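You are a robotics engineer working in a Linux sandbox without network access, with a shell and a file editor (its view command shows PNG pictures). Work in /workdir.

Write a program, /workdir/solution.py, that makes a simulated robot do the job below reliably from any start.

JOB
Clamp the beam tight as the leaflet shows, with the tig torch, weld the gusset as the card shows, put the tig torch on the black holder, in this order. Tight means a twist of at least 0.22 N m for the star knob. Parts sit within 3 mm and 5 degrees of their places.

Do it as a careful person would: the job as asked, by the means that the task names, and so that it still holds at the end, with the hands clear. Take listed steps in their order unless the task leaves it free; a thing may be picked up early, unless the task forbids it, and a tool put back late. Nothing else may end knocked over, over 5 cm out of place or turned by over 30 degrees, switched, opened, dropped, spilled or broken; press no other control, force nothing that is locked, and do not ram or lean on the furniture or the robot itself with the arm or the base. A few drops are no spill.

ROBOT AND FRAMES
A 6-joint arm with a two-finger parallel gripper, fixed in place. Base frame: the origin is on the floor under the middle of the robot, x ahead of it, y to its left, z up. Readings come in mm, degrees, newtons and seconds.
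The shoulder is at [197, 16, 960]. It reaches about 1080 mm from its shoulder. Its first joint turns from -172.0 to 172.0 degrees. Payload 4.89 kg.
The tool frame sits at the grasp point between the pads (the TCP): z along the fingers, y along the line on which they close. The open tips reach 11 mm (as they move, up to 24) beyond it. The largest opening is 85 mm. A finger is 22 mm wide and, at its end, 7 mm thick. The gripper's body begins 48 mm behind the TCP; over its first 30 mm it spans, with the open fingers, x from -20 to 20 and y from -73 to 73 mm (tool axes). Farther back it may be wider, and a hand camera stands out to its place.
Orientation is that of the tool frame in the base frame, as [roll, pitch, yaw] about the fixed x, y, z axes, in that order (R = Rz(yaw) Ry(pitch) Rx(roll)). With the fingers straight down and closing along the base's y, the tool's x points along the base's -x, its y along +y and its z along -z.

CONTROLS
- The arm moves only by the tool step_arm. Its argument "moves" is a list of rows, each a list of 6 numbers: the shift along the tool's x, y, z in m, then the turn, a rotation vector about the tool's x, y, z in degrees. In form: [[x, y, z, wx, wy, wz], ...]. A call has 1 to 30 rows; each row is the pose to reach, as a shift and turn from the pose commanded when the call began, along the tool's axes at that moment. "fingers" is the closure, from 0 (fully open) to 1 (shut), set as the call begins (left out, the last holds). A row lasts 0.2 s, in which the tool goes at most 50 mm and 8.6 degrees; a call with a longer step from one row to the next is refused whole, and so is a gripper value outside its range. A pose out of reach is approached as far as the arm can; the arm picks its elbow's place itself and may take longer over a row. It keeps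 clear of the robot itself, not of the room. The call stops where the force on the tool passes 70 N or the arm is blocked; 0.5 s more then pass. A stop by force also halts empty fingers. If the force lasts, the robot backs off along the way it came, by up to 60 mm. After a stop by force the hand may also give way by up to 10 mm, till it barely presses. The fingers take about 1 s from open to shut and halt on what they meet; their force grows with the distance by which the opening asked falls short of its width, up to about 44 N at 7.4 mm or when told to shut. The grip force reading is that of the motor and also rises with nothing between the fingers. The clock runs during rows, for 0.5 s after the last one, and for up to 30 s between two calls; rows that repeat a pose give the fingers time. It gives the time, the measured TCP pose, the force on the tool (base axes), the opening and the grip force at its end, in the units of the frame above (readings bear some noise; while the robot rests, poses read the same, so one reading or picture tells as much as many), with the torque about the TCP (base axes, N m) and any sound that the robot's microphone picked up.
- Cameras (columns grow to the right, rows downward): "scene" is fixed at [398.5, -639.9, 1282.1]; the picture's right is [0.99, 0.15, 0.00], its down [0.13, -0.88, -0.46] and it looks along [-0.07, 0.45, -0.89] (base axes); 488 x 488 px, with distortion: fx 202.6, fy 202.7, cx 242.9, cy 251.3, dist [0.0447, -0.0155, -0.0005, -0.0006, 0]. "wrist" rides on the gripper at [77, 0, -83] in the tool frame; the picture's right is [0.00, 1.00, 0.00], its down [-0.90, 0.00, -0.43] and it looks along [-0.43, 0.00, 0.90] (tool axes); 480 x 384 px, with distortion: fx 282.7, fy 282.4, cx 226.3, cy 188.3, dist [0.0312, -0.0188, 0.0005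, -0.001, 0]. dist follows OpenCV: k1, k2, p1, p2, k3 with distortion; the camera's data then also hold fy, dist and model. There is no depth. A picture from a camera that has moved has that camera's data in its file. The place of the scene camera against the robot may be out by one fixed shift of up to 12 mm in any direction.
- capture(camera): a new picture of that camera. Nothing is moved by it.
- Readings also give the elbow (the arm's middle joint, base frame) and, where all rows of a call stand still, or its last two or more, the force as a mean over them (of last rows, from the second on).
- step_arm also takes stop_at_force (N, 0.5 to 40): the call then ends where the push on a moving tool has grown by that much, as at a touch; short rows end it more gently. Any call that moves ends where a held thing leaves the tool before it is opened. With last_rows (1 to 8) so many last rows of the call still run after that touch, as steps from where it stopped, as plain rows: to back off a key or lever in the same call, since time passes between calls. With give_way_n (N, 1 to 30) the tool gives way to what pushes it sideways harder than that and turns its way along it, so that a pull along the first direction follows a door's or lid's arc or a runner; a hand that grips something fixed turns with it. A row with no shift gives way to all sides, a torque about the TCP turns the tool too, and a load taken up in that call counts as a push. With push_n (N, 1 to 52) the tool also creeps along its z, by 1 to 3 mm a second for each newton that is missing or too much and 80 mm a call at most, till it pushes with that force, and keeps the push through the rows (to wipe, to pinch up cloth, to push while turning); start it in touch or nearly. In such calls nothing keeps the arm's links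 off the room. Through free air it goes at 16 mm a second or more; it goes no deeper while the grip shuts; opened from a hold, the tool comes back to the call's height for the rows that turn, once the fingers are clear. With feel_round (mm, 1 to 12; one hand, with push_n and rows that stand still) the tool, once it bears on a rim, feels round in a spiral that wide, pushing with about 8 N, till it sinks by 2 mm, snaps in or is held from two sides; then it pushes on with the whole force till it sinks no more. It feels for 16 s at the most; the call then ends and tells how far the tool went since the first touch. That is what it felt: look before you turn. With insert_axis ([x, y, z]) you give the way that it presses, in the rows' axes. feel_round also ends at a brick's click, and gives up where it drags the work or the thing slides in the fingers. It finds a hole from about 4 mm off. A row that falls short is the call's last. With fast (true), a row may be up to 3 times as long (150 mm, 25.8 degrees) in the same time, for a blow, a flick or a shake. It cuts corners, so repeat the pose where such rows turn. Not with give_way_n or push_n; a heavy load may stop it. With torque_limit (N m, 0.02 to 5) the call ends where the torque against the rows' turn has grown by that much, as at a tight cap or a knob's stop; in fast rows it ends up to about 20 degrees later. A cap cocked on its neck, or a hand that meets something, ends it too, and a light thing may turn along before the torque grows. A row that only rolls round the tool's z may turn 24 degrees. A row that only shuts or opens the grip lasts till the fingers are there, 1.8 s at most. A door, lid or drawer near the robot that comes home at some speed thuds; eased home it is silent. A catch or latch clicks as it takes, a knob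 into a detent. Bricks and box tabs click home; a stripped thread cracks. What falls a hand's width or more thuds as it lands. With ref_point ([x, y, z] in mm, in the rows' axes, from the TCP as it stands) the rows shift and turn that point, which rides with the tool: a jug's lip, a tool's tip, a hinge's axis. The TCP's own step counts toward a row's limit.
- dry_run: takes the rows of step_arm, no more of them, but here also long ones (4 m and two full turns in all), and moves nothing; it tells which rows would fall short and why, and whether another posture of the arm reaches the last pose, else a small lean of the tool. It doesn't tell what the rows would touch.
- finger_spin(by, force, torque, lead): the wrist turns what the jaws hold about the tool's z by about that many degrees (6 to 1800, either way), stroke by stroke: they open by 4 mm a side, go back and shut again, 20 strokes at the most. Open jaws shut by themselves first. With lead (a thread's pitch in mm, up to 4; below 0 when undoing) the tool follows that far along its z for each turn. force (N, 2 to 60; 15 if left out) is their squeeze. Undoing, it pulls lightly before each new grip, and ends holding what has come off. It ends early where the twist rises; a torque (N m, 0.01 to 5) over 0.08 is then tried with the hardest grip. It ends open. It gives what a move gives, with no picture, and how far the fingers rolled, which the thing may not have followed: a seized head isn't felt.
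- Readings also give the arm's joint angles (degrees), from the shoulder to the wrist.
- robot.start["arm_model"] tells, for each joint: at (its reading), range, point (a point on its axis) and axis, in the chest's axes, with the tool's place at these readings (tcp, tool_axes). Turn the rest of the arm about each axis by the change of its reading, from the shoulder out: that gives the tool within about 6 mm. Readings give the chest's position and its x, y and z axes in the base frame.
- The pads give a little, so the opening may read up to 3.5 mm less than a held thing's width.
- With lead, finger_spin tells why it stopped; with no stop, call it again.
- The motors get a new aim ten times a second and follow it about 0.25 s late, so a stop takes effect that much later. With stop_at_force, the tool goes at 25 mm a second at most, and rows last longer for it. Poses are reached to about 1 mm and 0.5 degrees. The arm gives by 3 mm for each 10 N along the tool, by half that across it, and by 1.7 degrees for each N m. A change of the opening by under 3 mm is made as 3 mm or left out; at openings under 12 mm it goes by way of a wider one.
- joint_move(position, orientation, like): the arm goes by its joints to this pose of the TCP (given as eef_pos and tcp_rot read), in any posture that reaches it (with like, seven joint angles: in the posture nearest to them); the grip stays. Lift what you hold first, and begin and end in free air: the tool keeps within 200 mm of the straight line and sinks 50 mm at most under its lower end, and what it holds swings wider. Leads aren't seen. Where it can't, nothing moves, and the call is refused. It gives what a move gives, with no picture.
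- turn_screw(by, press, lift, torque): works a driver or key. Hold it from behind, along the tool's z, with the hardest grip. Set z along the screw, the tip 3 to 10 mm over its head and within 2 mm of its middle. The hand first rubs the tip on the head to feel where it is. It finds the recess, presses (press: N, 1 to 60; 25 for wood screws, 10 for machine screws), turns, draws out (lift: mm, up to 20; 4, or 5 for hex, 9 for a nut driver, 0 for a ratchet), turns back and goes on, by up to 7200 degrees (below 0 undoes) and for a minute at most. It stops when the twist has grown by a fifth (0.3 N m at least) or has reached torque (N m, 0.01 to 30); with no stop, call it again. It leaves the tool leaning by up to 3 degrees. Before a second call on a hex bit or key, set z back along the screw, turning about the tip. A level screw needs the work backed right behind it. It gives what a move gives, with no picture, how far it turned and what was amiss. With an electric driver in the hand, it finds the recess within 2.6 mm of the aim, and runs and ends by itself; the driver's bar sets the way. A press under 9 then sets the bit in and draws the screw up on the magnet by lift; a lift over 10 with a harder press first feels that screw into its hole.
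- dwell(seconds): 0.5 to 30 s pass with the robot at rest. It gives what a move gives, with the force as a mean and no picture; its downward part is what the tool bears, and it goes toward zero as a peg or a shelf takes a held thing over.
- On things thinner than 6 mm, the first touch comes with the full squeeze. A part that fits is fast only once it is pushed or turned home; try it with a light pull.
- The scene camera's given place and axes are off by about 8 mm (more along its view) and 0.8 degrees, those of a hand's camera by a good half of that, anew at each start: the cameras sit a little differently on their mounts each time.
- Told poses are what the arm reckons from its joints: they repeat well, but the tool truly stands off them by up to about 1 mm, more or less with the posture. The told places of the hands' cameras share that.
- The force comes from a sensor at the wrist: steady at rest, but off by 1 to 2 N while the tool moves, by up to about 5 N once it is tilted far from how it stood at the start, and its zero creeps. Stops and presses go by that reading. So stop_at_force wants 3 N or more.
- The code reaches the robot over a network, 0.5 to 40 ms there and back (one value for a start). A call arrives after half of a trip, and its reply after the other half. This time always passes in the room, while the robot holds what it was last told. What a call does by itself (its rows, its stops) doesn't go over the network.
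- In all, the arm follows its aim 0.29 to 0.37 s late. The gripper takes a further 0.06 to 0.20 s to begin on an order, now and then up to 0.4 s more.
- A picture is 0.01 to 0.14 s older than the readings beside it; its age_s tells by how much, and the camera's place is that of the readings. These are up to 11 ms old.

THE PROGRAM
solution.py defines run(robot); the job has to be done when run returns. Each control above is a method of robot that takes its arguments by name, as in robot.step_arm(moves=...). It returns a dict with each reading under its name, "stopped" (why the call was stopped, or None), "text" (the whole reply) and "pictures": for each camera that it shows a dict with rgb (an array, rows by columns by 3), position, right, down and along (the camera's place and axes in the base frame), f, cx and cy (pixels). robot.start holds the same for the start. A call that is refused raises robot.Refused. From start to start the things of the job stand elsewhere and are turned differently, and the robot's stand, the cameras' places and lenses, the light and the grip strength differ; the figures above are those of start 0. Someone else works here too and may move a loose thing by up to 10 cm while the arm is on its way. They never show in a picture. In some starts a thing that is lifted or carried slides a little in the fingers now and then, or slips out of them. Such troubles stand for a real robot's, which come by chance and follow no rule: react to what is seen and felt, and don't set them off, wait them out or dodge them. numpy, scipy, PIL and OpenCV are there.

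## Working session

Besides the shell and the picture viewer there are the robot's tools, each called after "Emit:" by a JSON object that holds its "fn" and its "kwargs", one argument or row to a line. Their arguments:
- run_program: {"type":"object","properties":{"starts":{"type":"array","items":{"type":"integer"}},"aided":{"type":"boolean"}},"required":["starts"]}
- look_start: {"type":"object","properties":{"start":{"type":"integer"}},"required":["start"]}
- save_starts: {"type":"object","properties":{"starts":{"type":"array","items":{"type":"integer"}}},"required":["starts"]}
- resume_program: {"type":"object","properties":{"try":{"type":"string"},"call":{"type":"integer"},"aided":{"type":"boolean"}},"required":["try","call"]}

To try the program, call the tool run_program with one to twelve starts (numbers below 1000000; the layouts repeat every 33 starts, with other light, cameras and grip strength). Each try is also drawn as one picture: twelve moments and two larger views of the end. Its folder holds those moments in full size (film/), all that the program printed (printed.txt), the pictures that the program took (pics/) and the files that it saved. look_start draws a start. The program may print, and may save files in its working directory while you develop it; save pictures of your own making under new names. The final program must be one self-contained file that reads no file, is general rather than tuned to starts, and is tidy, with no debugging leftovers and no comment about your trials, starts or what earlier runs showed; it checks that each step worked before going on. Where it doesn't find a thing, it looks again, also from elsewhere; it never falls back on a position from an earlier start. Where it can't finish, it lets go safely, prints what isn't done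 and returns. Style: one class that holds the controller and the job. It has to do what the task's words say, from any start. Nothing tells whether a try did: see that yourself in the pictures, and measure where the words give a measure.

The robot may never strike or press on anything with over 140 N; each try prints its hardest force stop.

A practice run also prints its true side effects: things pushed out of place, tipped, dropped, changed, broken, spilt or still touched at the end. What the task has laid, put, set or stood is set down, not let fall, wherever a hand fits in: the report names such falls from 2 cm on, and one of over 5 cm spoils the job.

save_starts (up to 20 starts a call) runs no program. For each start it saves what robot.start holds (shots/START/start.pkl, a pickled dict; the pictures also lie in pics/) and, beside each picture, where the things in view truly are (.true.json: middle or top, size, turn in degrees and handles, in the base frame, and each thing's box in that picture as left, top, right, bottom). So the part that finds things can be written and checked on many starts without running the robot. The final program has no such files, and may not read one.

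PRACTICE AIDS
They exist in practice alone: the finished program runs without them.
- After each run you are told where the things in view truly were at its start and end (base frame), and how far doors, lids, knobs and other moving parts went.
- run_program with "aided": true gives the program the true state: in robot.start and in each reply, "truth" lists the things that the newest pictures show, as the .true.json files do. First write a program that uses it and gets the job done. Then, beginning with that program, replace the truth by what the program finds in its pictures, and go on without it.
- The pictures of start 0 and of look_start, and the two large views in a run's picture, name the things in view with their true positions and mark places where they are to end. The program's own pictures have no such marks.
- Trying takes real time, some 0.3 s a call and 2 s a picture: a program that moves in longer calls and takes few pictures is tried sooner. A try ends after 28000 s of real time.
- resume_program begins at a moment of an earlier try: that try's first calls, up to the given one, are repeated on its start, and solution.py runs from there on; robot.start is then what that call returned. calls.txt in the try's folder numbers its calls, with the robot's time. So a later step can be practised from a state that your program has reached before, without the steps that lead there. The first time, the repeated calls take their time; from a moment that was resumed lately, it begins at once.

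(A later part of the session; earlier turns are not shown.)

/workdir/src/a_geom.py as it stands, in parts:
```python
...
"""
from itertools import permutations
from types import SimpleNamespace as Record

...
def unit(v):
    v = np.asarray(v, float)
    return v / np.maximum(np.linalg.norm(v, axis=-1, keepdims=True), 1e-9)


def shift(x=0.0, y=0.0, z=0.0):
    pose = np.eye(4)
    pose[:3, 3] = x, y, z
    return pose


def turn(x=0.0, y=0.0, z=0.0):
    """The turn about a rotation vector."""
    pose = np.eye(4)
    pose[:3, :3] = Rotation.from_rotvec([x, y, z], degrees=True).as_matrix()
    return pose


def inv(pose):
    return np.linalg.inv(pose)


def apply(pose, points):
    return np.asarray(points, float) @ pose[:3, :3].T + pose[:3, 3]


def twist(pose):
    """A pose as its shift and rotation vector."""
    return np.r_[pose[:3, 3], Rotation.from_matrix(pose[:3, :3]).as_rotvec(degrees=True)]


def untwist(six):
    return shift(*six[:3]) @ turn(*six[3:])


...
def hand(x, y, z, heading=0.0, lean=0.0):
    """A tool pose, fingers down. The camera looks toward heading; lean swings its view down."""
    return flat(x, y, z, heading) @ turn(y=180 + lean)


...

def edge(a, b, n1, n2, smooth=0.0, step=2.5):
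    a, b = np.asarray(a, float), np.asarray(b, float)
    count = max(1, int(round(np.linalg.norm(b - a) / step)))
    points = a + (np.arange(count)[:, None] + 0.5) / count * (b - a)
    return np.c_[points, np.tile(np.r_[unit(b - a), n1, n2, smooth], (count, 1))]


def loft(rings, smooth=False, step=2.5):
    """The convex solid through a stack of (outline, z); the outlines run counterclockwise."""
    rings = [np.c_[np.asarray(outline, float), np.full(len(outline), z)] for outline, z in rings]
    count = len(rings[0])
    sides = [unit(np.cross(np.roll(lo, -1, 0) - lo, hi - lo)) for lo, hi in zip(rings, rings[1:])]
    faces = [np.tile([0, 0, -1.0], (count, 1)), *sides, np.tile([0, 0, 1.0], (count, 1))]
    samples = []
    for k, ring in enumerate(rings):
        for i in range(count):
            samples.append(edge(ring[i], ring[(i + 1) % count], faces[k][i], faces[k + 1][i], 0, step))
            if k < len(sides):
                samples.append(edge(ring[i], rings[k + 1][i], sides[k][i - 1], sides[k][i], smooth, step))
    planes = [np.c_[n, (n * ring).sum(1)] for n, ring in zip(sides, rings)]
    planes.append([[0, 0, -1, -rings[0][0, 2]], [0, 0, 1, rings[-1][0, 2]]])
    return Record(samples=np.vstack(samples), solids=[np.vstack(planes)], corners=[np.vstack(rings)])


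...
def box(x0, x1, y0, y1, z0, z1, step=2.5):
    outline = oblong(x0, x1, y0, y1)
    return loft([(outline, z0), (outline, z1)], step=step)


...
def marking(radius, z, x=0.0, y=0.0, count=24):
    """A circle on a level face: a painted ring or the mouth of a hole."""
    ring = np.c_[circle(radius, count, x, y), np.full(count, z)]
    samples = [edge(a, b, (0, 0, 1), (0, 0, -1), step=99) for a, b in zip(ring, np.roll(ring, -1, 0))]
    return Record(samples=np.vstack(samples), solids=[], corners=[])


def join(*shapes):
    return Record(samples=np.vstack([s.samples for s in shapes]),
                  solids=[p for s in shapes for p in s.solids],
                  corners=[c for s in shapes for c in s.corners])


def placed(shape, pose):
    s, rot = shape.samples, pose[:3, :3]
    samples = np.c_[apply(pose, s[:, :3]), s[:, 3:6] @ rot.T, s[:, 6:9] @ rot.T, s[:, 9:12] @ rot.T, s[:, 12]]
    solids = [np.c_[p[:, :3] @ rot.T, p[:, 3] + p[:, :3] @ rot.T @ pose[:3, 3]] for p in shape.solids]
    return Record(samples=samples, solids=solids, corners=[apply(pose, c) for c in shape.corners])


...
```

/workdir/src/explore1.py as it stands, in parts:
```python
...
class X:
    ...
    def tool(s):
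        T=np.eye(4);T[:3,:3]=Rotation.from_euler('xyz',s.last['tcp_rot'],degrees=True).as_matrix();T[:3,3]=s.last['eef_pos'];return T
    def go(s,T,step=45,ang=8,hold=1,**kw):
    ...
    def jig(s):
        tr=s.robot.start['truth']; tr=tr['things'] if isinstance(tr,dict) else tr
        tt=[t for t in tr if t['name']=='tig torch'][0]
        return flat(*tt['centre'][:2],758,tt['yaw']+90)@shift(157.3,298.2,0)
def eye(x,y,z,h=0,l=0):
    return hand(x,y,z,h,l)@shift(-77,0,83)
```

View /workdir/v/a.png

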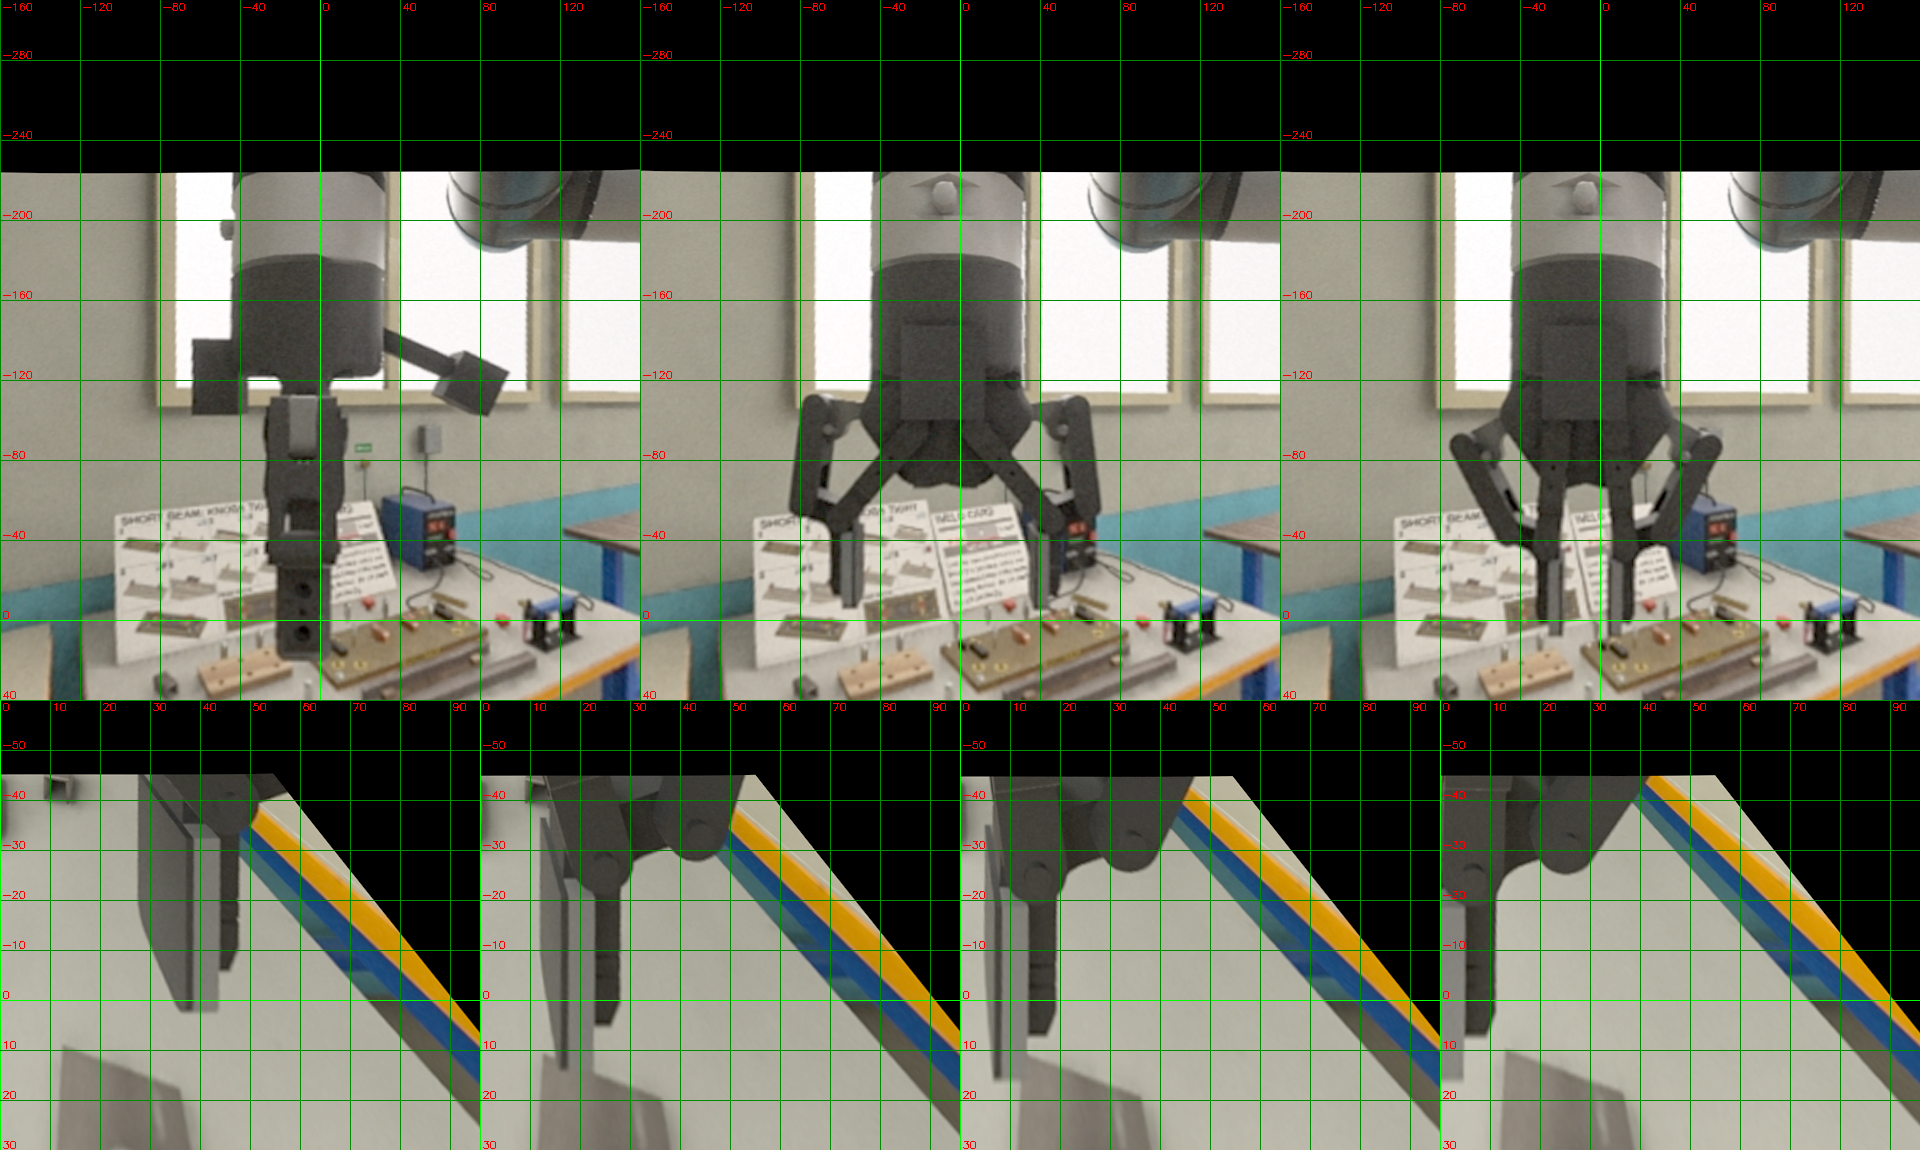

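```bash
cd /workdir
cat > src/run3.py <<'E'
def run(robot):
    a=X(robot); J=a.jig()
    np.set_printoptions(suppress=True,linewidth=200)
    a.go(J@hand(-45,0,120,0),fingers=.7,hold=5)
    C=a.tool()
    def st(d,n=1,hold=0,**kw):
        nonlocal C
        d=np.array(d,float)
        rows=[(d*k/n*[.001,.001,.001,1,1,1]).tolist() for k in range(1,n+1)]
        a.last=robot.step_arm(moves=rows+rows[-1:]*hold,**kw); C=C@untwist(d)
        print(d,n,hold,twist(inv(C)@a.tool()).round(2),a.last['joint angles'],a.last['t'])
    Z=[0]*6
    st(Z);st(Z,1,4)
    for k in range(4): st([.3,0,0,0,0,0])
    for k in range(4): st([-.3,0,0,0,0,0])
    for k in range(3): st([0,.5,0,0,0,0])
    for k in range(3): st([0,-.5,0,0,0,0])
    st(Z);st(Z)
    for k in range(3): st([0,0,10,0,0,0],2);st(Z); st([0,0,-10,0,0,0],2);st(Z)
    for k in range(2): st([0,0,20,0,0,0],10,3); st([0,0,-20,0,0,0],10,3)
    st([100,0,0,0,0,0],3);st(Z);st(Z);st([-100,0,0,0,0,0],3);st(Z);st(Z)
    # outer finger profile against the right stud (y=-105, top 45), closing axis along jig y
    a.go(a.tool(),fingers=.8,hold=3)
    for depth in (2,5,9,15,25,35):
        a.go(J@hand(8.5,-160+0,100,0))
        a.go(J@hand(8.5,-68 if depth<20 else -58,100,0)); a.go(J@hand(8.5,-68 if depth<20 else -58,45-depth+24.2,0))
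        a.last=o=robot.step_arm(moves=[[0,-.001*k,0,0,0,0] for k in range(1,31)],stop_at_force=4)
        print(depth,o['stopped'],twist(inv(J)@a.tool())[:3].round(1),'thick',(inv(J)@a.tool())[1,3]+101-o['width']/2,o['wrist_force'])
        a.go(J@hand(8.5,-60,100,0))
    print(o['text'])
E
cat src/a_geom.py src/explore1.py src/run3.py > solution.py
```

```text
(no output)
```

Emit:
{"fn": "run_program", "kwargs": {
  "starts": [7],
  "aided": true
}}

```text
start 7: the program ran to its end; ended at 106 s after 72 calls; force stops 0; side effects: none; picture: runs/008_start7/film.png
truly, at the start (base frame, mm): locating pin middle [776.0, 116.0, 762.0], turned -71.0 degrees; locating pin middle [363.0, -118.0, 762.0], turned -2.0 degrees; locating pin middle [707.0, 119.0, 762.0], turned -121.0 degrees; locating pin middle [615.0, 225.0, 762.0], turned -146.0 degrees; locating pin middle [708.0, 267.0, 762.0], turned 86.0 degrees; locating pin middle [762.0, -258.0, 762.0], turned -20.0 degrees; short square tube middle [418.0, -185.0, 752.0], turned -91.0 degrees; flat bar middle [567.0, 25.0, 752.0], turned -178.0 degrees; channel rib middle [371.0, 79.0, 752.0], turned 9.0 degrees; channel rib middle [507.0, 98.0, 752.0], turned -34.0 degrees; gusset middle [542.0, 246.0, 753.0], turned -51.0 degrees; clamp strap middle [532.0, -491.0, 746.0], turned -57.0 degrees; clamp strap middle [652.0, -501.0, 746.0], turned -102.0 degrees; star knob middle [706.0, -386.0, 752.0], turned 128.0 degrees; star knob middle [469.0, -354.0, 752.0], turned 179.0 degrees; tig torch middle [445.0, -497.0, 805.0], turned -90.0 degrees
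truly, at the end (base frame, mm): locating pin middle [776.0, 116.0, 762.0], turned -71.0 degrees; locating pin middle [363.0, -118.0, 762.0], turned -2.0 degrees; locating pin middle [707.0, 119.0, 762.0], turned -121.0 degrees; locating pin middle [615.0, 225.0, 762.0], turned -146.0 degrees; locating pin middle [708.0, 267.0, 762.0], turned 86.0 degrees; locating pin middle [762.0, -258.0, 762.0], turned -20.0 degrees; short square tube middle [418.0, -185.0, 752.0], turned -91.0 degrees; flat bar middle [567.0, 25.0, 752.0], turned -178.0 degrees; channel rib middle [371.0, 79.0, 752.0], turned 9.0 degrees; channel rib middle [507.0, 98.0, 752.0], turned -34.0 degrees; gusset middle [542.0, 246.0, 753.0], turned -51.0 degrees; clamp strap middle [532.0, -491.0, 746.0], turned -57.0 degrees; clamp strap middle [652.0, -501.0, 746.0], turned -102.0 degrees; star knob middle [706.0, -386.0, 752.0], turned 128.0 degrees; star knob middle [469.0, -354.0, 752.0], turned 179.0 degrees; tig torch middle [445.0, -497.0, 805.0], turned -90.0 degrees
 89.9, -36.3] 40.8
[  0.   0. -20.   0.   0.   0.] 10 3 [-0.1  0.3 -0.4 -0.   0.   0. ] [-36.4, 15.8, 0.0, 113.6, 129.3, 89.9, -36.3] 44.0
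[100.   0.   0.   0.   0.   0.] 3 0 [ 0.1   0.33 -0.2  -0.   -0.3  -0.  ] [-44.3, 4.4, 0.0, 127.9, 132.4, 89.8, -44.2] 45.3
[0. 0. 0. 0. 0. 0.] 1 0 [-0.1   0.43 -0.1  -0.    0.    0.  ] [-44.2, 4.5, 0.0, 127.8, 132.2, 89.9, -44.1] 46.2
[0. 0. 0. 0. 0. 0.] 1 0 [-0.1   0.43 -0.1  -0.    0.    0.  ] [-44.2, 4.5, 0.0, 127.8, 132.2, 89.9, -44.1] 47.0
[-100.    0.    0.    0.    0.    0.] 3 0 [-0.1  1.1 -0.2  0.   0.2  0. ] [-36.2, 15.8, 0.0, 113.5, 129.1, 90.0, -36.1] 48.3
[0. 0. 0. 0. 0. 0.] 1 0 [ 0.2  0.9 -0.4 -0.   0.   0. ] [-36.3, 15.7, 0.0, 113.7, 129.3, 89.9, -36.2] 49.2
[0. 0. 0. 0. 0. 0.] 1 0 [ 0.2  0.9 -0.4 -0.   0.   0. ] [-36.3, 15.7, 0.0, 113.7, 129.3, 89.9, -36.2] 50.0
2 None [  8.2 -98.   67.8] thick -5.949999999999999 [-0.6, 1.6, 2.6]
5 stopped in row 19: the force on the tool changed by as much as was asked; the commanded pose now lies on the row's line, as far along as the tool got [  8.9 -83.4  64.1] thick 9.200000000000022 [0.2, 2.7, 1.1]
9 stopped in row 18: the force on the tool changed by as much as was asked; the commanded pose now lies on the row's line, as far along as the tool got [  8.3 -82.8  60.2] thick 9.549999999999988 [0.8, 3.2, 0.3]
15 stopped in row 16: the force on the tool changed by as much as was asked; the commanded pose now lies on the row's line, as far along as the tool got [  8.6 -81.   54.4] thick 11.35 [0.2, 1.8, 0.1]
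25 stopped in row 4: the force on the tool changed by as much as was asked; the commanded pose now lies on the row's line, as far along as the tool got [  8.9 -57.1  48.5] thick 35.10000000000001 [1.0, 2.4, 1.8]
35 stopped in row 5: the force on the tool changed by as much as was asked; the commanded pose now lies on the row's line, as far along as the tool got [ 10.  -56.6  48.1] thick 35.75000000000001 [0.0, 0.8, 0.3]
t: 104.4
eef_pos: [612.3, -255.4, 806.1]
tcp_rot: [179.2, 0.0, 180.0]
wrist_force: [0.0, 0.8, 0.3]
wrist_torque: [-0.14, 0.0, 0.0]
width: 17.3
grip_force: 0.0
joint angles: [-37.8, 30.7, 0.0, 104.1, 134.3, 89.4, -37.8]
elbow: [235.9, -128.2, 1325.1]
joints allow a turn about the tool's z of: [210.0, -130.0]
chest position: [0.1, 0.0, 959.9]
chest axes: [[1.0, 0.0, 0.0], [0.0, 1.0, 0.0], [0.0, 0.0, 1.0]]
stopped in row 5: the force on the tool changed by as much as was asked; the commanded pose now lies on the row's line, as far along as the tool got
```

```bash
cd /workdir && head -36 runs/008_start7/printed.txt | cut -c1-130
```

```text
[0. 0. 0. 0. 0. 0.] 1 0 [ 0.  0.  0. -0.  0.  0.] [-36.4, 15.8, 0.0, 113.6, 129.3, 89.9, -36.3] 3.8
[0. 0. 0. 0. 0. 0.] 1 4 [ 0.  0.  0. -0.  0.  0.] [-36.4, 15.8, 0.0, 113.6, 129.3, 89.9, -36.3] 5.5
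[0.3 0.  0.  0.  0.  0. ] 1 0 [-0.3  0.   0.  -0.   0.   0. ] [-36.4, 15.8, 0.0, 113.6, 129.3, 89.9, -36.3] 6.3
[0.3 0.  0.  0.  0.  0. ] 1 0 [-0.4  1.  -0.1 -0.   0.   0. ] [-36.3, 15.7, 0.0, 113.7, 129.4, 89.9, -36.2] 7.2
[0.3 0.  0.  0.  0.  0. ] 1 0 [ 0.3  0.6 -0.1 -0.   0.   0. ] [-36.4, 15.6, 0.0, 113.8, 129.4, 89.9, -36.3] 8.1
[0.3 0.  0.  0.  0.  0. ] 1 0 [ 0.   0.6 -0.1 -0.   0.   0. ] [-36.4, 15.6, 0.0, 113.8, 129.4, 89.9, -36.3] 8.9
[-0.3  0.   0.   0.   0.   0. ] 1 0 [ 0.3  0.6 -0.1 -0.   0.   0. ] [-36.4, 15.6, 0.0, 113.8, 129.4, 89.9, -36.3] 9.8
[-0.3  0.   0.   0.   0.   0. ] 1 0 [ 0.6  0.6 -0.1 -0.   0.   0. ] [-36.4, 15.6, 0.0, 113.8, 129.4, 89.9, -36.3] 10.7
[-0.3  0.   0.   0.   0.   0. ] 1 0 [-0.2  1.2 -0.1 -0.   0.   0. ] [-36.3, 15.7, 0.0, 113.7, 129.4, 89.9, -36.2] 11.5
[-0.3  0.   0.   0.   0.   0. ] 1 0 [ 0.2  1.1 -0.1 -0.   0.   0. ] [-36.3, 15.7, 0.0, 113.7, 129.4, 89.9, -36.2] 12.4
[0.  0.5 0.  0.  0.  0. ] 1 0 [ 0.2  0.6 -0.1 -0.   0.   0. ] [-36.3, 15.7, 0.0, 113.7, 129.4, 89.9, -36.2] 13.3
[0.  0.5 0.  0.  0.  0. ] 1 0 [ 0.1  0.1 -0.1 -0.   0.   0. ] [-36.3, 15.7, 0.0, 113.7, 129.4, 89.9, -36.2] 14.1
[0.  0.5 0.  0.  0.  0. ] 1 0 [-0.5  0.7 -0.2 -0.   0.   0. ] [-36.1, 15.7, 0.0, 113.7, 129.4, 89.9, -36.1] 15.0
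[ 0.  -0.5  0.   0.   0.   0. ] 1 0 [-0.5  0.9 -0.2 -0.   0.   0. ] [-36.2, 15.7, 0.0, 113.7, 129.4, 89.9, -36.1] 15.9
[ 0.  -0.5  0.   0.   0.   0. ] 1 0 [ 0.3  0.1 -0.1 -0.   0.   0. ] [-36.3, 15.7, 0.0, 113.7, 129.4, 89.9, -36.3] 16.7
[ 0.  -0.5  0.   0.   0.   0. ] 1 0 [ 0.3  0.6 -0.1 -0.   0.   0. ] [-36.3, 15.7, 0.0, 113.7, 129.4, 89.9, -36.3] 17.6
[0. 0. 0. 0. 0. 0.] 1 0 [ 0.3  0.6 -0.1 -0.   0.   0. ] [-36.3, 15.7, 0.0, 113.7, 129.4, 89.9, -36.3] 18.5
[0. 0. 0. 0. 0. 0.] 1 0 [ 0.3  0.6 -0.1 -0.   0.   0. ] [-36.3, 15.7, 0.0, 113.7, 129.4, 89.9, -36.3] 19.3
[ 0.  0. 10.  0.  0.  0.] 2 0 [ 0.4   0.68 -0.4  -0.    0.    0.  ] [-36.3, 16.6, 0.0, 114.3, 130.9, 89.9, -36.3] 20.4
[0. 0. 0. 0. 0. 0.] 1 0 [ 0.4   0.68 -0.4  -0.    0.    0.  ] [-36.3, 16.6, 0.0, 114.3, 130.9, 89.9, -36.3] 21.3
[  0.   0. -10.   0.   0.   0.] 2 0 [ 0.3  0.6 -0.3 -0.   0.   0. ] [-36.3, 15.7, 0.0, 113.7, 129.4, 89.9, -36.3] 22.3
[0. 0. 0. 0. 0. 0.] 1 0 [ 0.3  0.6 -0.1 -0.   0.   0. ] [-36.3, 15.7, 0.0, 113.7, 129.4, 89.9, -36.3] 23.2
[ 0.  0. 10.  0.  0.  0.] 2 0 [ 0.2   0.78 -0.1  -0.    0.    0.  ] [-36.3, 16.7, 0.0, 114.3, 130.9, 89.9, -36.3] 24.3
[0. 0. 0. 0. 0. 0.] 1 0 [ 0.1   0.78 -0.2  -0.    0.    0.  ] [-36.3, 16.7, 0.0, 114.3, 130.9, 89.9, -36.3] 25.1
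[  0.   0. -10.   0.   0.   0.] 2 0 [ 0.3  0.6  0.1 -0.   0.   0. ] [-36.3, 15.7, 0.0, 113.7, 129.4, 89.9, -36.3] 26.2
[0. 0. 0. 0. 0. 0.] 1 0 [ 0.3  0.6  0.  -0.   0.   0. ] [-36.3, 15.7, 0.0, 113.7, 129.4, 89.9, -36.3] 27.1
[ 0.  0. 10.  0.  0.  0.] 2 0 [ 0.3   0.58  0.   -0.    0.    0.  ] [-36.3, 16.7, 0.0, 114.3, 130.9, 89.9, -36.3] 28.1
[0. 0. 0. 0. 0. 0.] 1 0 [ 0.3   0.58  0.   -0.    0.    0.  ] [-36.3, 16.7, 0.0, 114.3, 130.9, 89.9, -36.3] 29.0
[  0.   0. -10.   0.   0.   0.] 2 0 [ 0.3  0.8  0.2 -0.   0.   0. ] [-36.3, 15.7, 0.0, 113.7, 129.4, 89.9, -36.3] 30.1
[0. 0. 0. 0. 0. 0.] 1 0 [ 0.3  0.8  0.4 -0.   0.   0. ] [-36.3, 15.8, 0.0, 113.7, 129.4, 89.9, -36.3] 31.0
[ 0.  0. 20.  0.  0.  0.] 10 3 [ 0.3   0.76  0.   -0.    0.    0.  ] [-36.3, 17.7, 0.0, 114.8, 132.5, 89.9, -36.2] 34.2
[  0.   0. -20.   0.   0.   0.] 10 3 [ 0.1  0.2  0.5 -0.   0.   0. ] [-36.4, 15.8, 0.0, 113.6, 129.4, 89.9, -36.3] 37.5
[ 0.  0. 20.  0.  0.  0.] 10 3 [ 0.    0.06  0.3  -0.    0.    0.  ] [-36.4, 17.8, 0.0, 114.8, 132.5, 89.9, -36.3] 40.8
[  0.   0. -20.   0.   0.   0.] 10 3 [-0.1  0.3 -0.4 -0.   0.   0. ] [-36.4, 15.8, 0.0, 113.6, 129.3, 89.9, -36.3] 44.0
[100.   0.   0.   0.   0.   0.] 3 0 [ 0.1   0.33 -0.2  -0.   -0.3  -0.  ] [-44.3, 4.4, 0.0, 127.9, 132.4, 89.8, -44.2] 45.3
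[0. 0. 0. 0. 0. 0.] 1 0 [-0.1   0.43 -0.1  -0.    0.    0.  ] [-44.2, 4.5, 0.0, 127.8, 132.2, 89.9, -44.1] 46.2
```

```bash
cd /workdir
cat > src/b_arm.py <<'E'


# ------------------------------------------------------------------------------------ the robot

SHOULDER = np.array([60.0, 0.0, 960.0])
UPPER_ARM, FOREARM, SIDE_STEP, WRIST_STEP, TOOL_LENGTH = 425.0, 392.0, 134.0, 100.0, 242.0
JOINT_LOW = np.array([-165.0, -90.0, 10.0, -60.0, 20.0, -171.0])
JOINT_HIGH = np.array([165.0, 108.0, 160.0, 265.0, 160.0, 171.0])
FULL_OPENING = 85.0
UP = np.array([0.0, 0.0, 1.0])


def joints_for(tool):
    """The elbow-up joint angles for a tool pose in the base frame, or None if out of reach."""
    x_axis, z_axis = tool[:3, 0], tool[:3, 2]
    wrist = tool[:3, 3] - TOOL_LENGTH * z_axis - SHOULDER
    radius = np.hypot(wrist[0], wrist[1])
    if radius < 2 * SIDE_STEP:
        return None
    pan = np.arctan2(wrist[1], wrist[0]) - np.arcsin(SIDE_STEP / radius)
    out, side = np.array([np.cos(pan), np.sin(pan), 0]), np.array([-np.sin(pan), np.cos(pan), 0])
    step = unit(np.cross(z_axis, side))
    inner = wrist - WRIST_STEP * step
    cosine = ((inner @ out) ** 2 + inner[2] ** 2 - UPPER_ARM ** 2 - FOREARM ** 2) / (2 * UPPER_ARM * FOREARM)
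    if abs(cosine) > 1:
        return None
    elbow = np.arccos(cosine)
    lift = np.arctan2(inner @ out, inner[2]) - np.arctan2(FOREARM * np.sin(elbow), UPPER_ARM + FOREARM * cosine)
    pitch = lift + elbow + np.arctan2(step[2], step @ out)
    roll = np.arctan2(-x_axis @ np.cross(z_axis, step), -x_axis @ step)
    q = np.degrees([pan, lift, elbow, pitch, np.arccos(z_axis @ side), roll])
    return q if np.all((q > JOINT_LOW) & (q < JOINT_HIGH)) else None


def posture(q):
    """The tool pose at these joint angles, and balls (x, y, z, radius) round forearm and wrist."""
    elbow = shift(*SHOULDER) @ turn(z=q[0]) @ turn(y=q[1]) @ shift(z=UPPER_ARM) @ turn(y=q[2])
    wrist = elbow @ shift(z=FOREARM) @ turn(y=-q[3]) @ shift(y=SIDE_STEP)
    flange = wrist @ shift(x=WRIST_STEP) @ turn(x=90 - q[4]) @ turn(y=180) @ turn(z=q[5])
    centres = np.vstack([apply(elbow, [(0, 7, z) for z in np.linspace(0, FOREARM, 8)]),
                         apply(wrist, [(0, -90, 0), (0, -45, 0), (-20, 0, 0), (50, 0, 0)]),
                         apply(flange, [(0, 0, -20), (0, 0, 30), (0, 0, 70)])])
    return flange @ shift(z=TOOL_LENGTH), np.c_[centres, np.full(len(centres), 56.0)]


def tip_depth(opening):
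    """How far the fingertips reach beyond the TCP: they swing on links 57 mm long."""
    return np.sqrt(57.1 ** 2 - (opening / 2 - 5.2) ** 2) - 32.8


def hand_blocks(opening):
    """The hand as boxes (x0, x1, y0, y1, z0, z1) in the tool frame, pads first."""
    y, tip = opening / 2, tip_depth(opening)
    finger = [(-11, 11, y, y + 7.5, tip - 38, tip),
              (-9, 9, y + 7.5, y + 10, tip - 38, tip - 4),
              (-9, 9, y + 10, y + 14, tip - 38, tip - 11),
              (-16, 16, y, y + 35, tip - 62, tip - 38)]
    fingers = [b for x0, x1, y0, y1, z0, z1 in finger
               for b in ((x0, x1, y0, y1, z0, z1), (x0, x1, -y1, -y0, z0, z1))]
    span = min(75, y + 58)
    return fingers + [(-20, 20, -span, span, -100, min(-45, tip - 56)), (-39, 39, -39, 39, -175, -104),
                      (-59, -30, -21, 21, -126, -86), (39, 63, -10, 10, -130, -104),
                      (61, 101, -22, 22, -120, -80)]


def skin(block, step):
    """Points all over the faces of a box."""
    axes = [np.linspace(lo, hi, max(2, int(np.ceil((hi - lo) / step)) + 1))
            for lo, hi in zip(block[::2], block[1::2])]
    points = np.stack(np.meshgrid(*axes), -1).reshape(-1, 3)
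    return points[((points == block[::2]) | (points == block[1::2])).any(1)]


@lru_cache(maxsize=None)
def hand_points(opening):
    blocks = hand_blocks(opening)
    return np.vstack([skin(b, 5.5) for b in blocks[:6]] + [skin(b, 12) for b in blocks[6:]])


def clearance(points, shapes, radius=0.0):
    """The least distance, up to 30 mm, from balls round these points to the shapes."""
    least = 30.0
    reach = np.max(radius) + least
    low, high = points.min(0) - reach, points.max(0) + reach
    radius = np.broadcast_to(radius, len(points))
    for shape in shapes:
        for planes, (lo, hi) in zip(shape.solids, shape.bounds):
            if (lo < high).all() and (hi > low).all():
                gap = np.maximum(lo - points, points - hi).max(1)
                near = gap - radius < least
                if near.any():
                    faces = (points[near] @ planes[:, :3].T - planes[:, 3]).max(1)
                    least = min(least, (np.maximum(faces, gap[near]) - radius[near]).min())
    return least
E
python3 - <<'E'
s=open('/workdir/src/a_geom.py').read()
s=s.replace("from itertools import permutations\n","from functools import lru_cache\nfrom itertools import permutations, product\n")
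s=s.replace("    return Record(samples=np.vstack(samples), solids=[np.vstack(planes)], corners=[np.vstack(rings)])","    return shape_of(np.vstack(samples), [np.vstack(planes)], [np.vstack(rings)])")
s=s.replace("    return Record(samples=np.vstack(samples), solids=[], corners=[])","    return shape_of(np.vstack(samples), [], [])")
s=s.replace("""    return Record(samples=np.vstack([s.samples for s in shapes]),
                  solids=[p for s in shapes for p in s.solids],
                  corners=[c for s in shapes for c in s.corners])""","""    return shape_of(np.vstack([s.samples for s in shapes]), [p for s in shapes for p in s.solids],
                    [c for s in shapes for c in s.corners])""")
s=s.replace("    return Record(samples=samples, solids=solids, corners=[apply(pose, c) for c in shape.corners])","    return shape_of(samples, solids, [apply(pose, c) for c in shape.corners])")
s=s.replace("def edge(a, b","""def shape_of(samples, solids, corners):
    return Record(samples=samples, solids=solids, corners=corners, bounds=[(c.min(0), c.max(0)) for c in corners])


def edge(a, b""")
open('/workdir/src/a_geom.py','w').write(s)
E
cat > t_ik.py <<'E'
import pickle
exec(open('src/a_geom.py').read());exec(open('src/b_arm.py').read())
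L=pickle.load(open('runs/006_start4/log.pkl','rb'))
for i in (1,2,3,5,9,12):
    r=L[i]['reply'];T=np.eye(4);T[:3,:3]=Rotation.from_euler('xyz',r['tcp_rot'],degrees=True).as_matrix();T[:3,3]=r['eef_pos']
    q=joints_for(T);print(q.round(1),r['joint angles'],np.abs(posture(q)[0]-T).max().round(6))
print({tuple(np.round(pickle.load(open(f'shots/{s}/start.pkl','rb'))['chest position'])) for s in range(37)})
print(sorted({(round(p['f']),round(p['cx']),round(p['cy'])) for s in range(37) for p in [pickle.load(open(f'shots/{s}/start.pkl','rb'))['pictures']['wrist']]}))
for s in range(0,37,4):
    d=pickle.load(open(f'shots/{s}/start.pkl','rb'));p=d['pictures']['wrist']
    T=np.eye(4);T[:3,:3]=Rotation.from_euler('xyz',d['tcp_rot'],degrees=True).as_matrix();T[:3,3]=d['eef_pos']
    C=np.eye(4);C[:3,:3]=np.array([p['right'],p['down'],p['along']]).T;C[:3,3]=p['position']
    M=inv(T)@C;print(M[:3,3].round(1),M[:3,2].round(3),M[:3,0].round(3))
print(len(hand_points(30)))
E
python3 t_ik.py
```

```text
[-17.9  41.5  74.  115.1  90.  -17.7] [-17.9, 41.4, 0.0, 74.1, 115.1, 90.0, -17.7] 0.0
[-24.1  41.1  75.3 112.5  80.8  65.3] [-24.1, 41.1, 0.0, 75.3, 112.6, 80.7, 65.3] 0.0
[-17.1  39.6  77.8 117.1  89.9 -97.1] [-17.1, 39.6, 0.0, 77.8, 117.2, 90.0, -97.1] 0.0
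[-39.   54.3  50.6 105.   89.8  40.8] [-39.0, 54.3, 0.0, 50.6, 105.0, 89.9, 40.8] 0.0
[-41.2  32.3  74.8  99.8  96.7 -40.7] [-41.2, 32.3, 0.0, 74.8, 99.8, 96.7, -40.8] 0.0
[ -3.3  20.4  91.9 102.3  90.9  -3.1] [-3.3, 20.4, 0.0, 91.9, 102.3, 90.8, -3.2] 0.0
{(np.float64(0.0), np.float64(0.0), np.float64(960.0))}
[(283, 226, 188)]
[ 76.6   0.7 -83.2] [-0.432  0.001  0.902] [-0.001  1.    -0.001]
[ 77.7   0.2 -83. ] [-0.43   0.001  0.903] [0.001 1.    0.   ]
[ 77.4   0.  -83.2] [-0.432  0.     0.902] [0. 1. 0.]
[ 77.2   1.  -82.5] [-0.431 -0.002  0.902] [-0.     1.     0.002]
[ 76.4  -0.1 -82.9] [-0.431 -0.     0.902] [-0.  1.  0.]
[ 76.4   0.3 -83. ] [-0.43  -0.001  0.903] [-0.001  1.     0.001]
[ 76.6  -0.4 -82.9] [-0.428 -0.001  0.904] [-0.001  1.     0.001]
[ 76.2  -0.1 -82.6] [-0.429  0.001  0.904] [ 0.001  1.    -0.001]
[ 77.8  -0.1 -82.8] [-0.431 -0.     0.902] [0.001 1.    0.   ]
[ 77.3   0.6 -83.1] [-0.431  0.001  0.902] [-0.     1.    -0.001]
1330
```

```bash
cd /workdir && cat > t2.py <<'E'
import pickle
exec(open('src/a_geom.py').read())
np.set_printoptions(suppress=True,linewidth=200)
for f in('runs/006_start4/log.pkl','runs/007_start5/log.pkl'):
  L=pickle.load(open(f,'rb'))
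  for e in L[5:16]:
    d=e['reply'];p=e['pic']
    T=np.eye(4);T[:3,:3]=Rotation.from_euler('xyz',d['tcp_rot'],degrees=True).as_matrix();T[:3,3]=d['eef_pos']
    C=np.eye(4);C[:3,:3]=np.array([p['right'],p['down'],p['along']]).T;C[:3,3]=p['position']
    M=inv(T)@C;print(M[:3,3].round(1),M[:3,2].round(4),M[:3,0].round(4),d['eef_pos'],p['position'],p['along'])
E
python3 t2.py
```

```text
[ 77.2  -0.9 -82.8] [-0.43   -0.0001  0.9028] [0.0008 1.0001 0.0004] [785.5, -414.3, 865.8] [ 770.7 -338.5  948.6] [ 0.0792 -0.4227 -0.9028]
[ 77.8  -0.5 -82.9] [-0.4298 -0.0003  0.903 ] [0.0001 1.     0.0004] [813.5, -405.9, 857.3] [ 772.8 -363.   954.4] [ 0.1282 -0.2067 -0.97  ]
[ 77.4   0.2 -82.7] [-0.4298  0.0004  0.9029] [0.0011 0.9999 0.0001] [676.7, -601.5, 928.3] [ 617.3 -589.  1023.9] [ 0.2475 -0.0629 -0.9668]
[ 77.7   0.1 -82.8] [-0.4302  0.0014  0.9028] [ 0.0015  1.     -0.0009] [633.8, -516.2, 952.4] [ 572.  -516.2 1047.7] [ 0.2635  0.003  -0.9647]
[ 77.6   0.2 -82.5] [-0.4298  0.0016  0.9029] [ 0.0013  1.     -0.0012] [633.9, -362.2, 953.1] [ 571.6 -361.5 1047.7] [ 0.2682 -0.0036 -0.9634]
[ 77.5   0.2 -82.7] [-0.4289  0.001   0.9033] [ 0.001   1.     -0.0007] [633.4, -208.2, 953.8] [ 570.9 -208.4 1048.4] [ 0.2706  0.0057 -0.9626]
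[ 77.2   0.4 -82.7] [-0.4292  0.0002  0.9031] [ 0.0002  1.     -0.0001] [633.2, -55.8, 952.2] [ 571.7  -55.5 1047.2] [ 0.2642  0.0018 -0.9644]
[ 77.4   0.2 -83. ] [-0.4294  0.0018  0.9031] [ 0.0018  1.     -0.0012] [633.6, 97.8, 953.2] [ 572.    98.5 1048.5] [ 0.2644 -0.0034 -0.9644]
[ 77.4   0.3 -82.6] [-0.4291  0.0013  0.9032] [ 0.0016  1.     -0.0007] [633.9, 251.2, 953.4] [ 572.   251.2 1048.2] [ 0.2657  0.0045 -0.964 ]
[ 77.8   0.4 -82.8] [-0.429   0.0004  0.9033] [0.0015 1.     0.0002] [784.1, 174.7, 952.7] [ 721.5  175.2 1047.5] [ 0.269  -0.0012 -0.9631]
[ 77.6   0.1 -82.7] [-0.4293  0.0013  0.9032] [ 0.0015  1.     -0.0008] [783.8, 20.9, 952.9] [ 721.4   21.1 1047.6] [ 0.2693 -0.0003 -0.9631]
[   1.6  230.2 -109.7] [-0.0061 -0.936   0.3517] [ 1.     -0.0052  0.0035] [270.0, 379.1, 1191.3] [  68.4  489.9 1301.4] [ 0.8197 -0.4507 -0.3534]
[ 76.1  -0.4 -83.1] [-0.4292 -0.0007  0.9032] [-0.0023  1.     -0.0003] [661.8, 251.9, 876.9] [586.  251.6 960.3] [ 0.426  -0.0023 -0.9047]
[ 76.2  -0.3 -83. ] [-0.4291 -0.0005  0.9033] [-0.0022  1.     -0.0004] [662.9, 251.4, 878.1] [587.  251.2 961.4] [ 0.4259 -0.0021 -0.9048]
[ 76.   -0.2 -82.6] [-0.4294 -0.0013  0.9032] [-0.0022  1.      0.0003] [662.2, 250.5, 878.1] [585.8 250.  960.3] [ 0.4341  0.0019 -0.9009]
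[ 76.3  -0.1 -82.9] [-0.4283 -0.0017  0.9037] [-0.0021  1.      0.0009] [662.3, 250.5, 878.1] [585.9 250.7 960.9] [ 0.4299 -0.0049 -0.9029]
[ 76.1  -0.4 -82.5] [-0.4299 -0.0016  0.9029] [-0.0021  1.      0.0008] [661.8, 252.1, 878.2] [585.7 252.  960.7] [ 0.4299 -0.0048 -0.9029]
[ 76.1  -0.1 -83. ] [-0.4285 -0.0004  0.9036] [-0.0022  1.     -0.0005] [662.9, 251.2, 878.1] [586.9 250.5 961.2] [ 0.4269  0.0059 -0.9043]
[ 75.8  -0.2 -82.9] [-0.4282 -0.0019  0.9037] [-0.0022  1.      0.0011] [662.2, 250.8, 878.0] [586.3 250.9 960.8] [ 0.4298 -0.0051 -0.9029]
[ 76.2  -0.7 -82.8] [-0.4283 -0.0015  0.9037] [-0.0019  1.      0.0007] [662.0, 251.8, 878.2] [585.7 251.4 960.9] [ 0.4299 -0.0047 -0.9029]
[ 75.7  -0.1 -82.6] [-0.4289 -0.0007  0.9033] [-0.0024  1.     -0.0003] [662.8, 251.0, 878.3] [587.2 250.3 961. ] [ 0.4273  0.0056 -0.904 ]
[ 76.1  -0.1 -82.9] [-0.4286 -0.0017  0.9036] [-0.002  1.     0.001] [661.9, 251.5, 877.2] [585.7 251.7 960. ] [ 0.4302 -0.0049 -0.9028]
```

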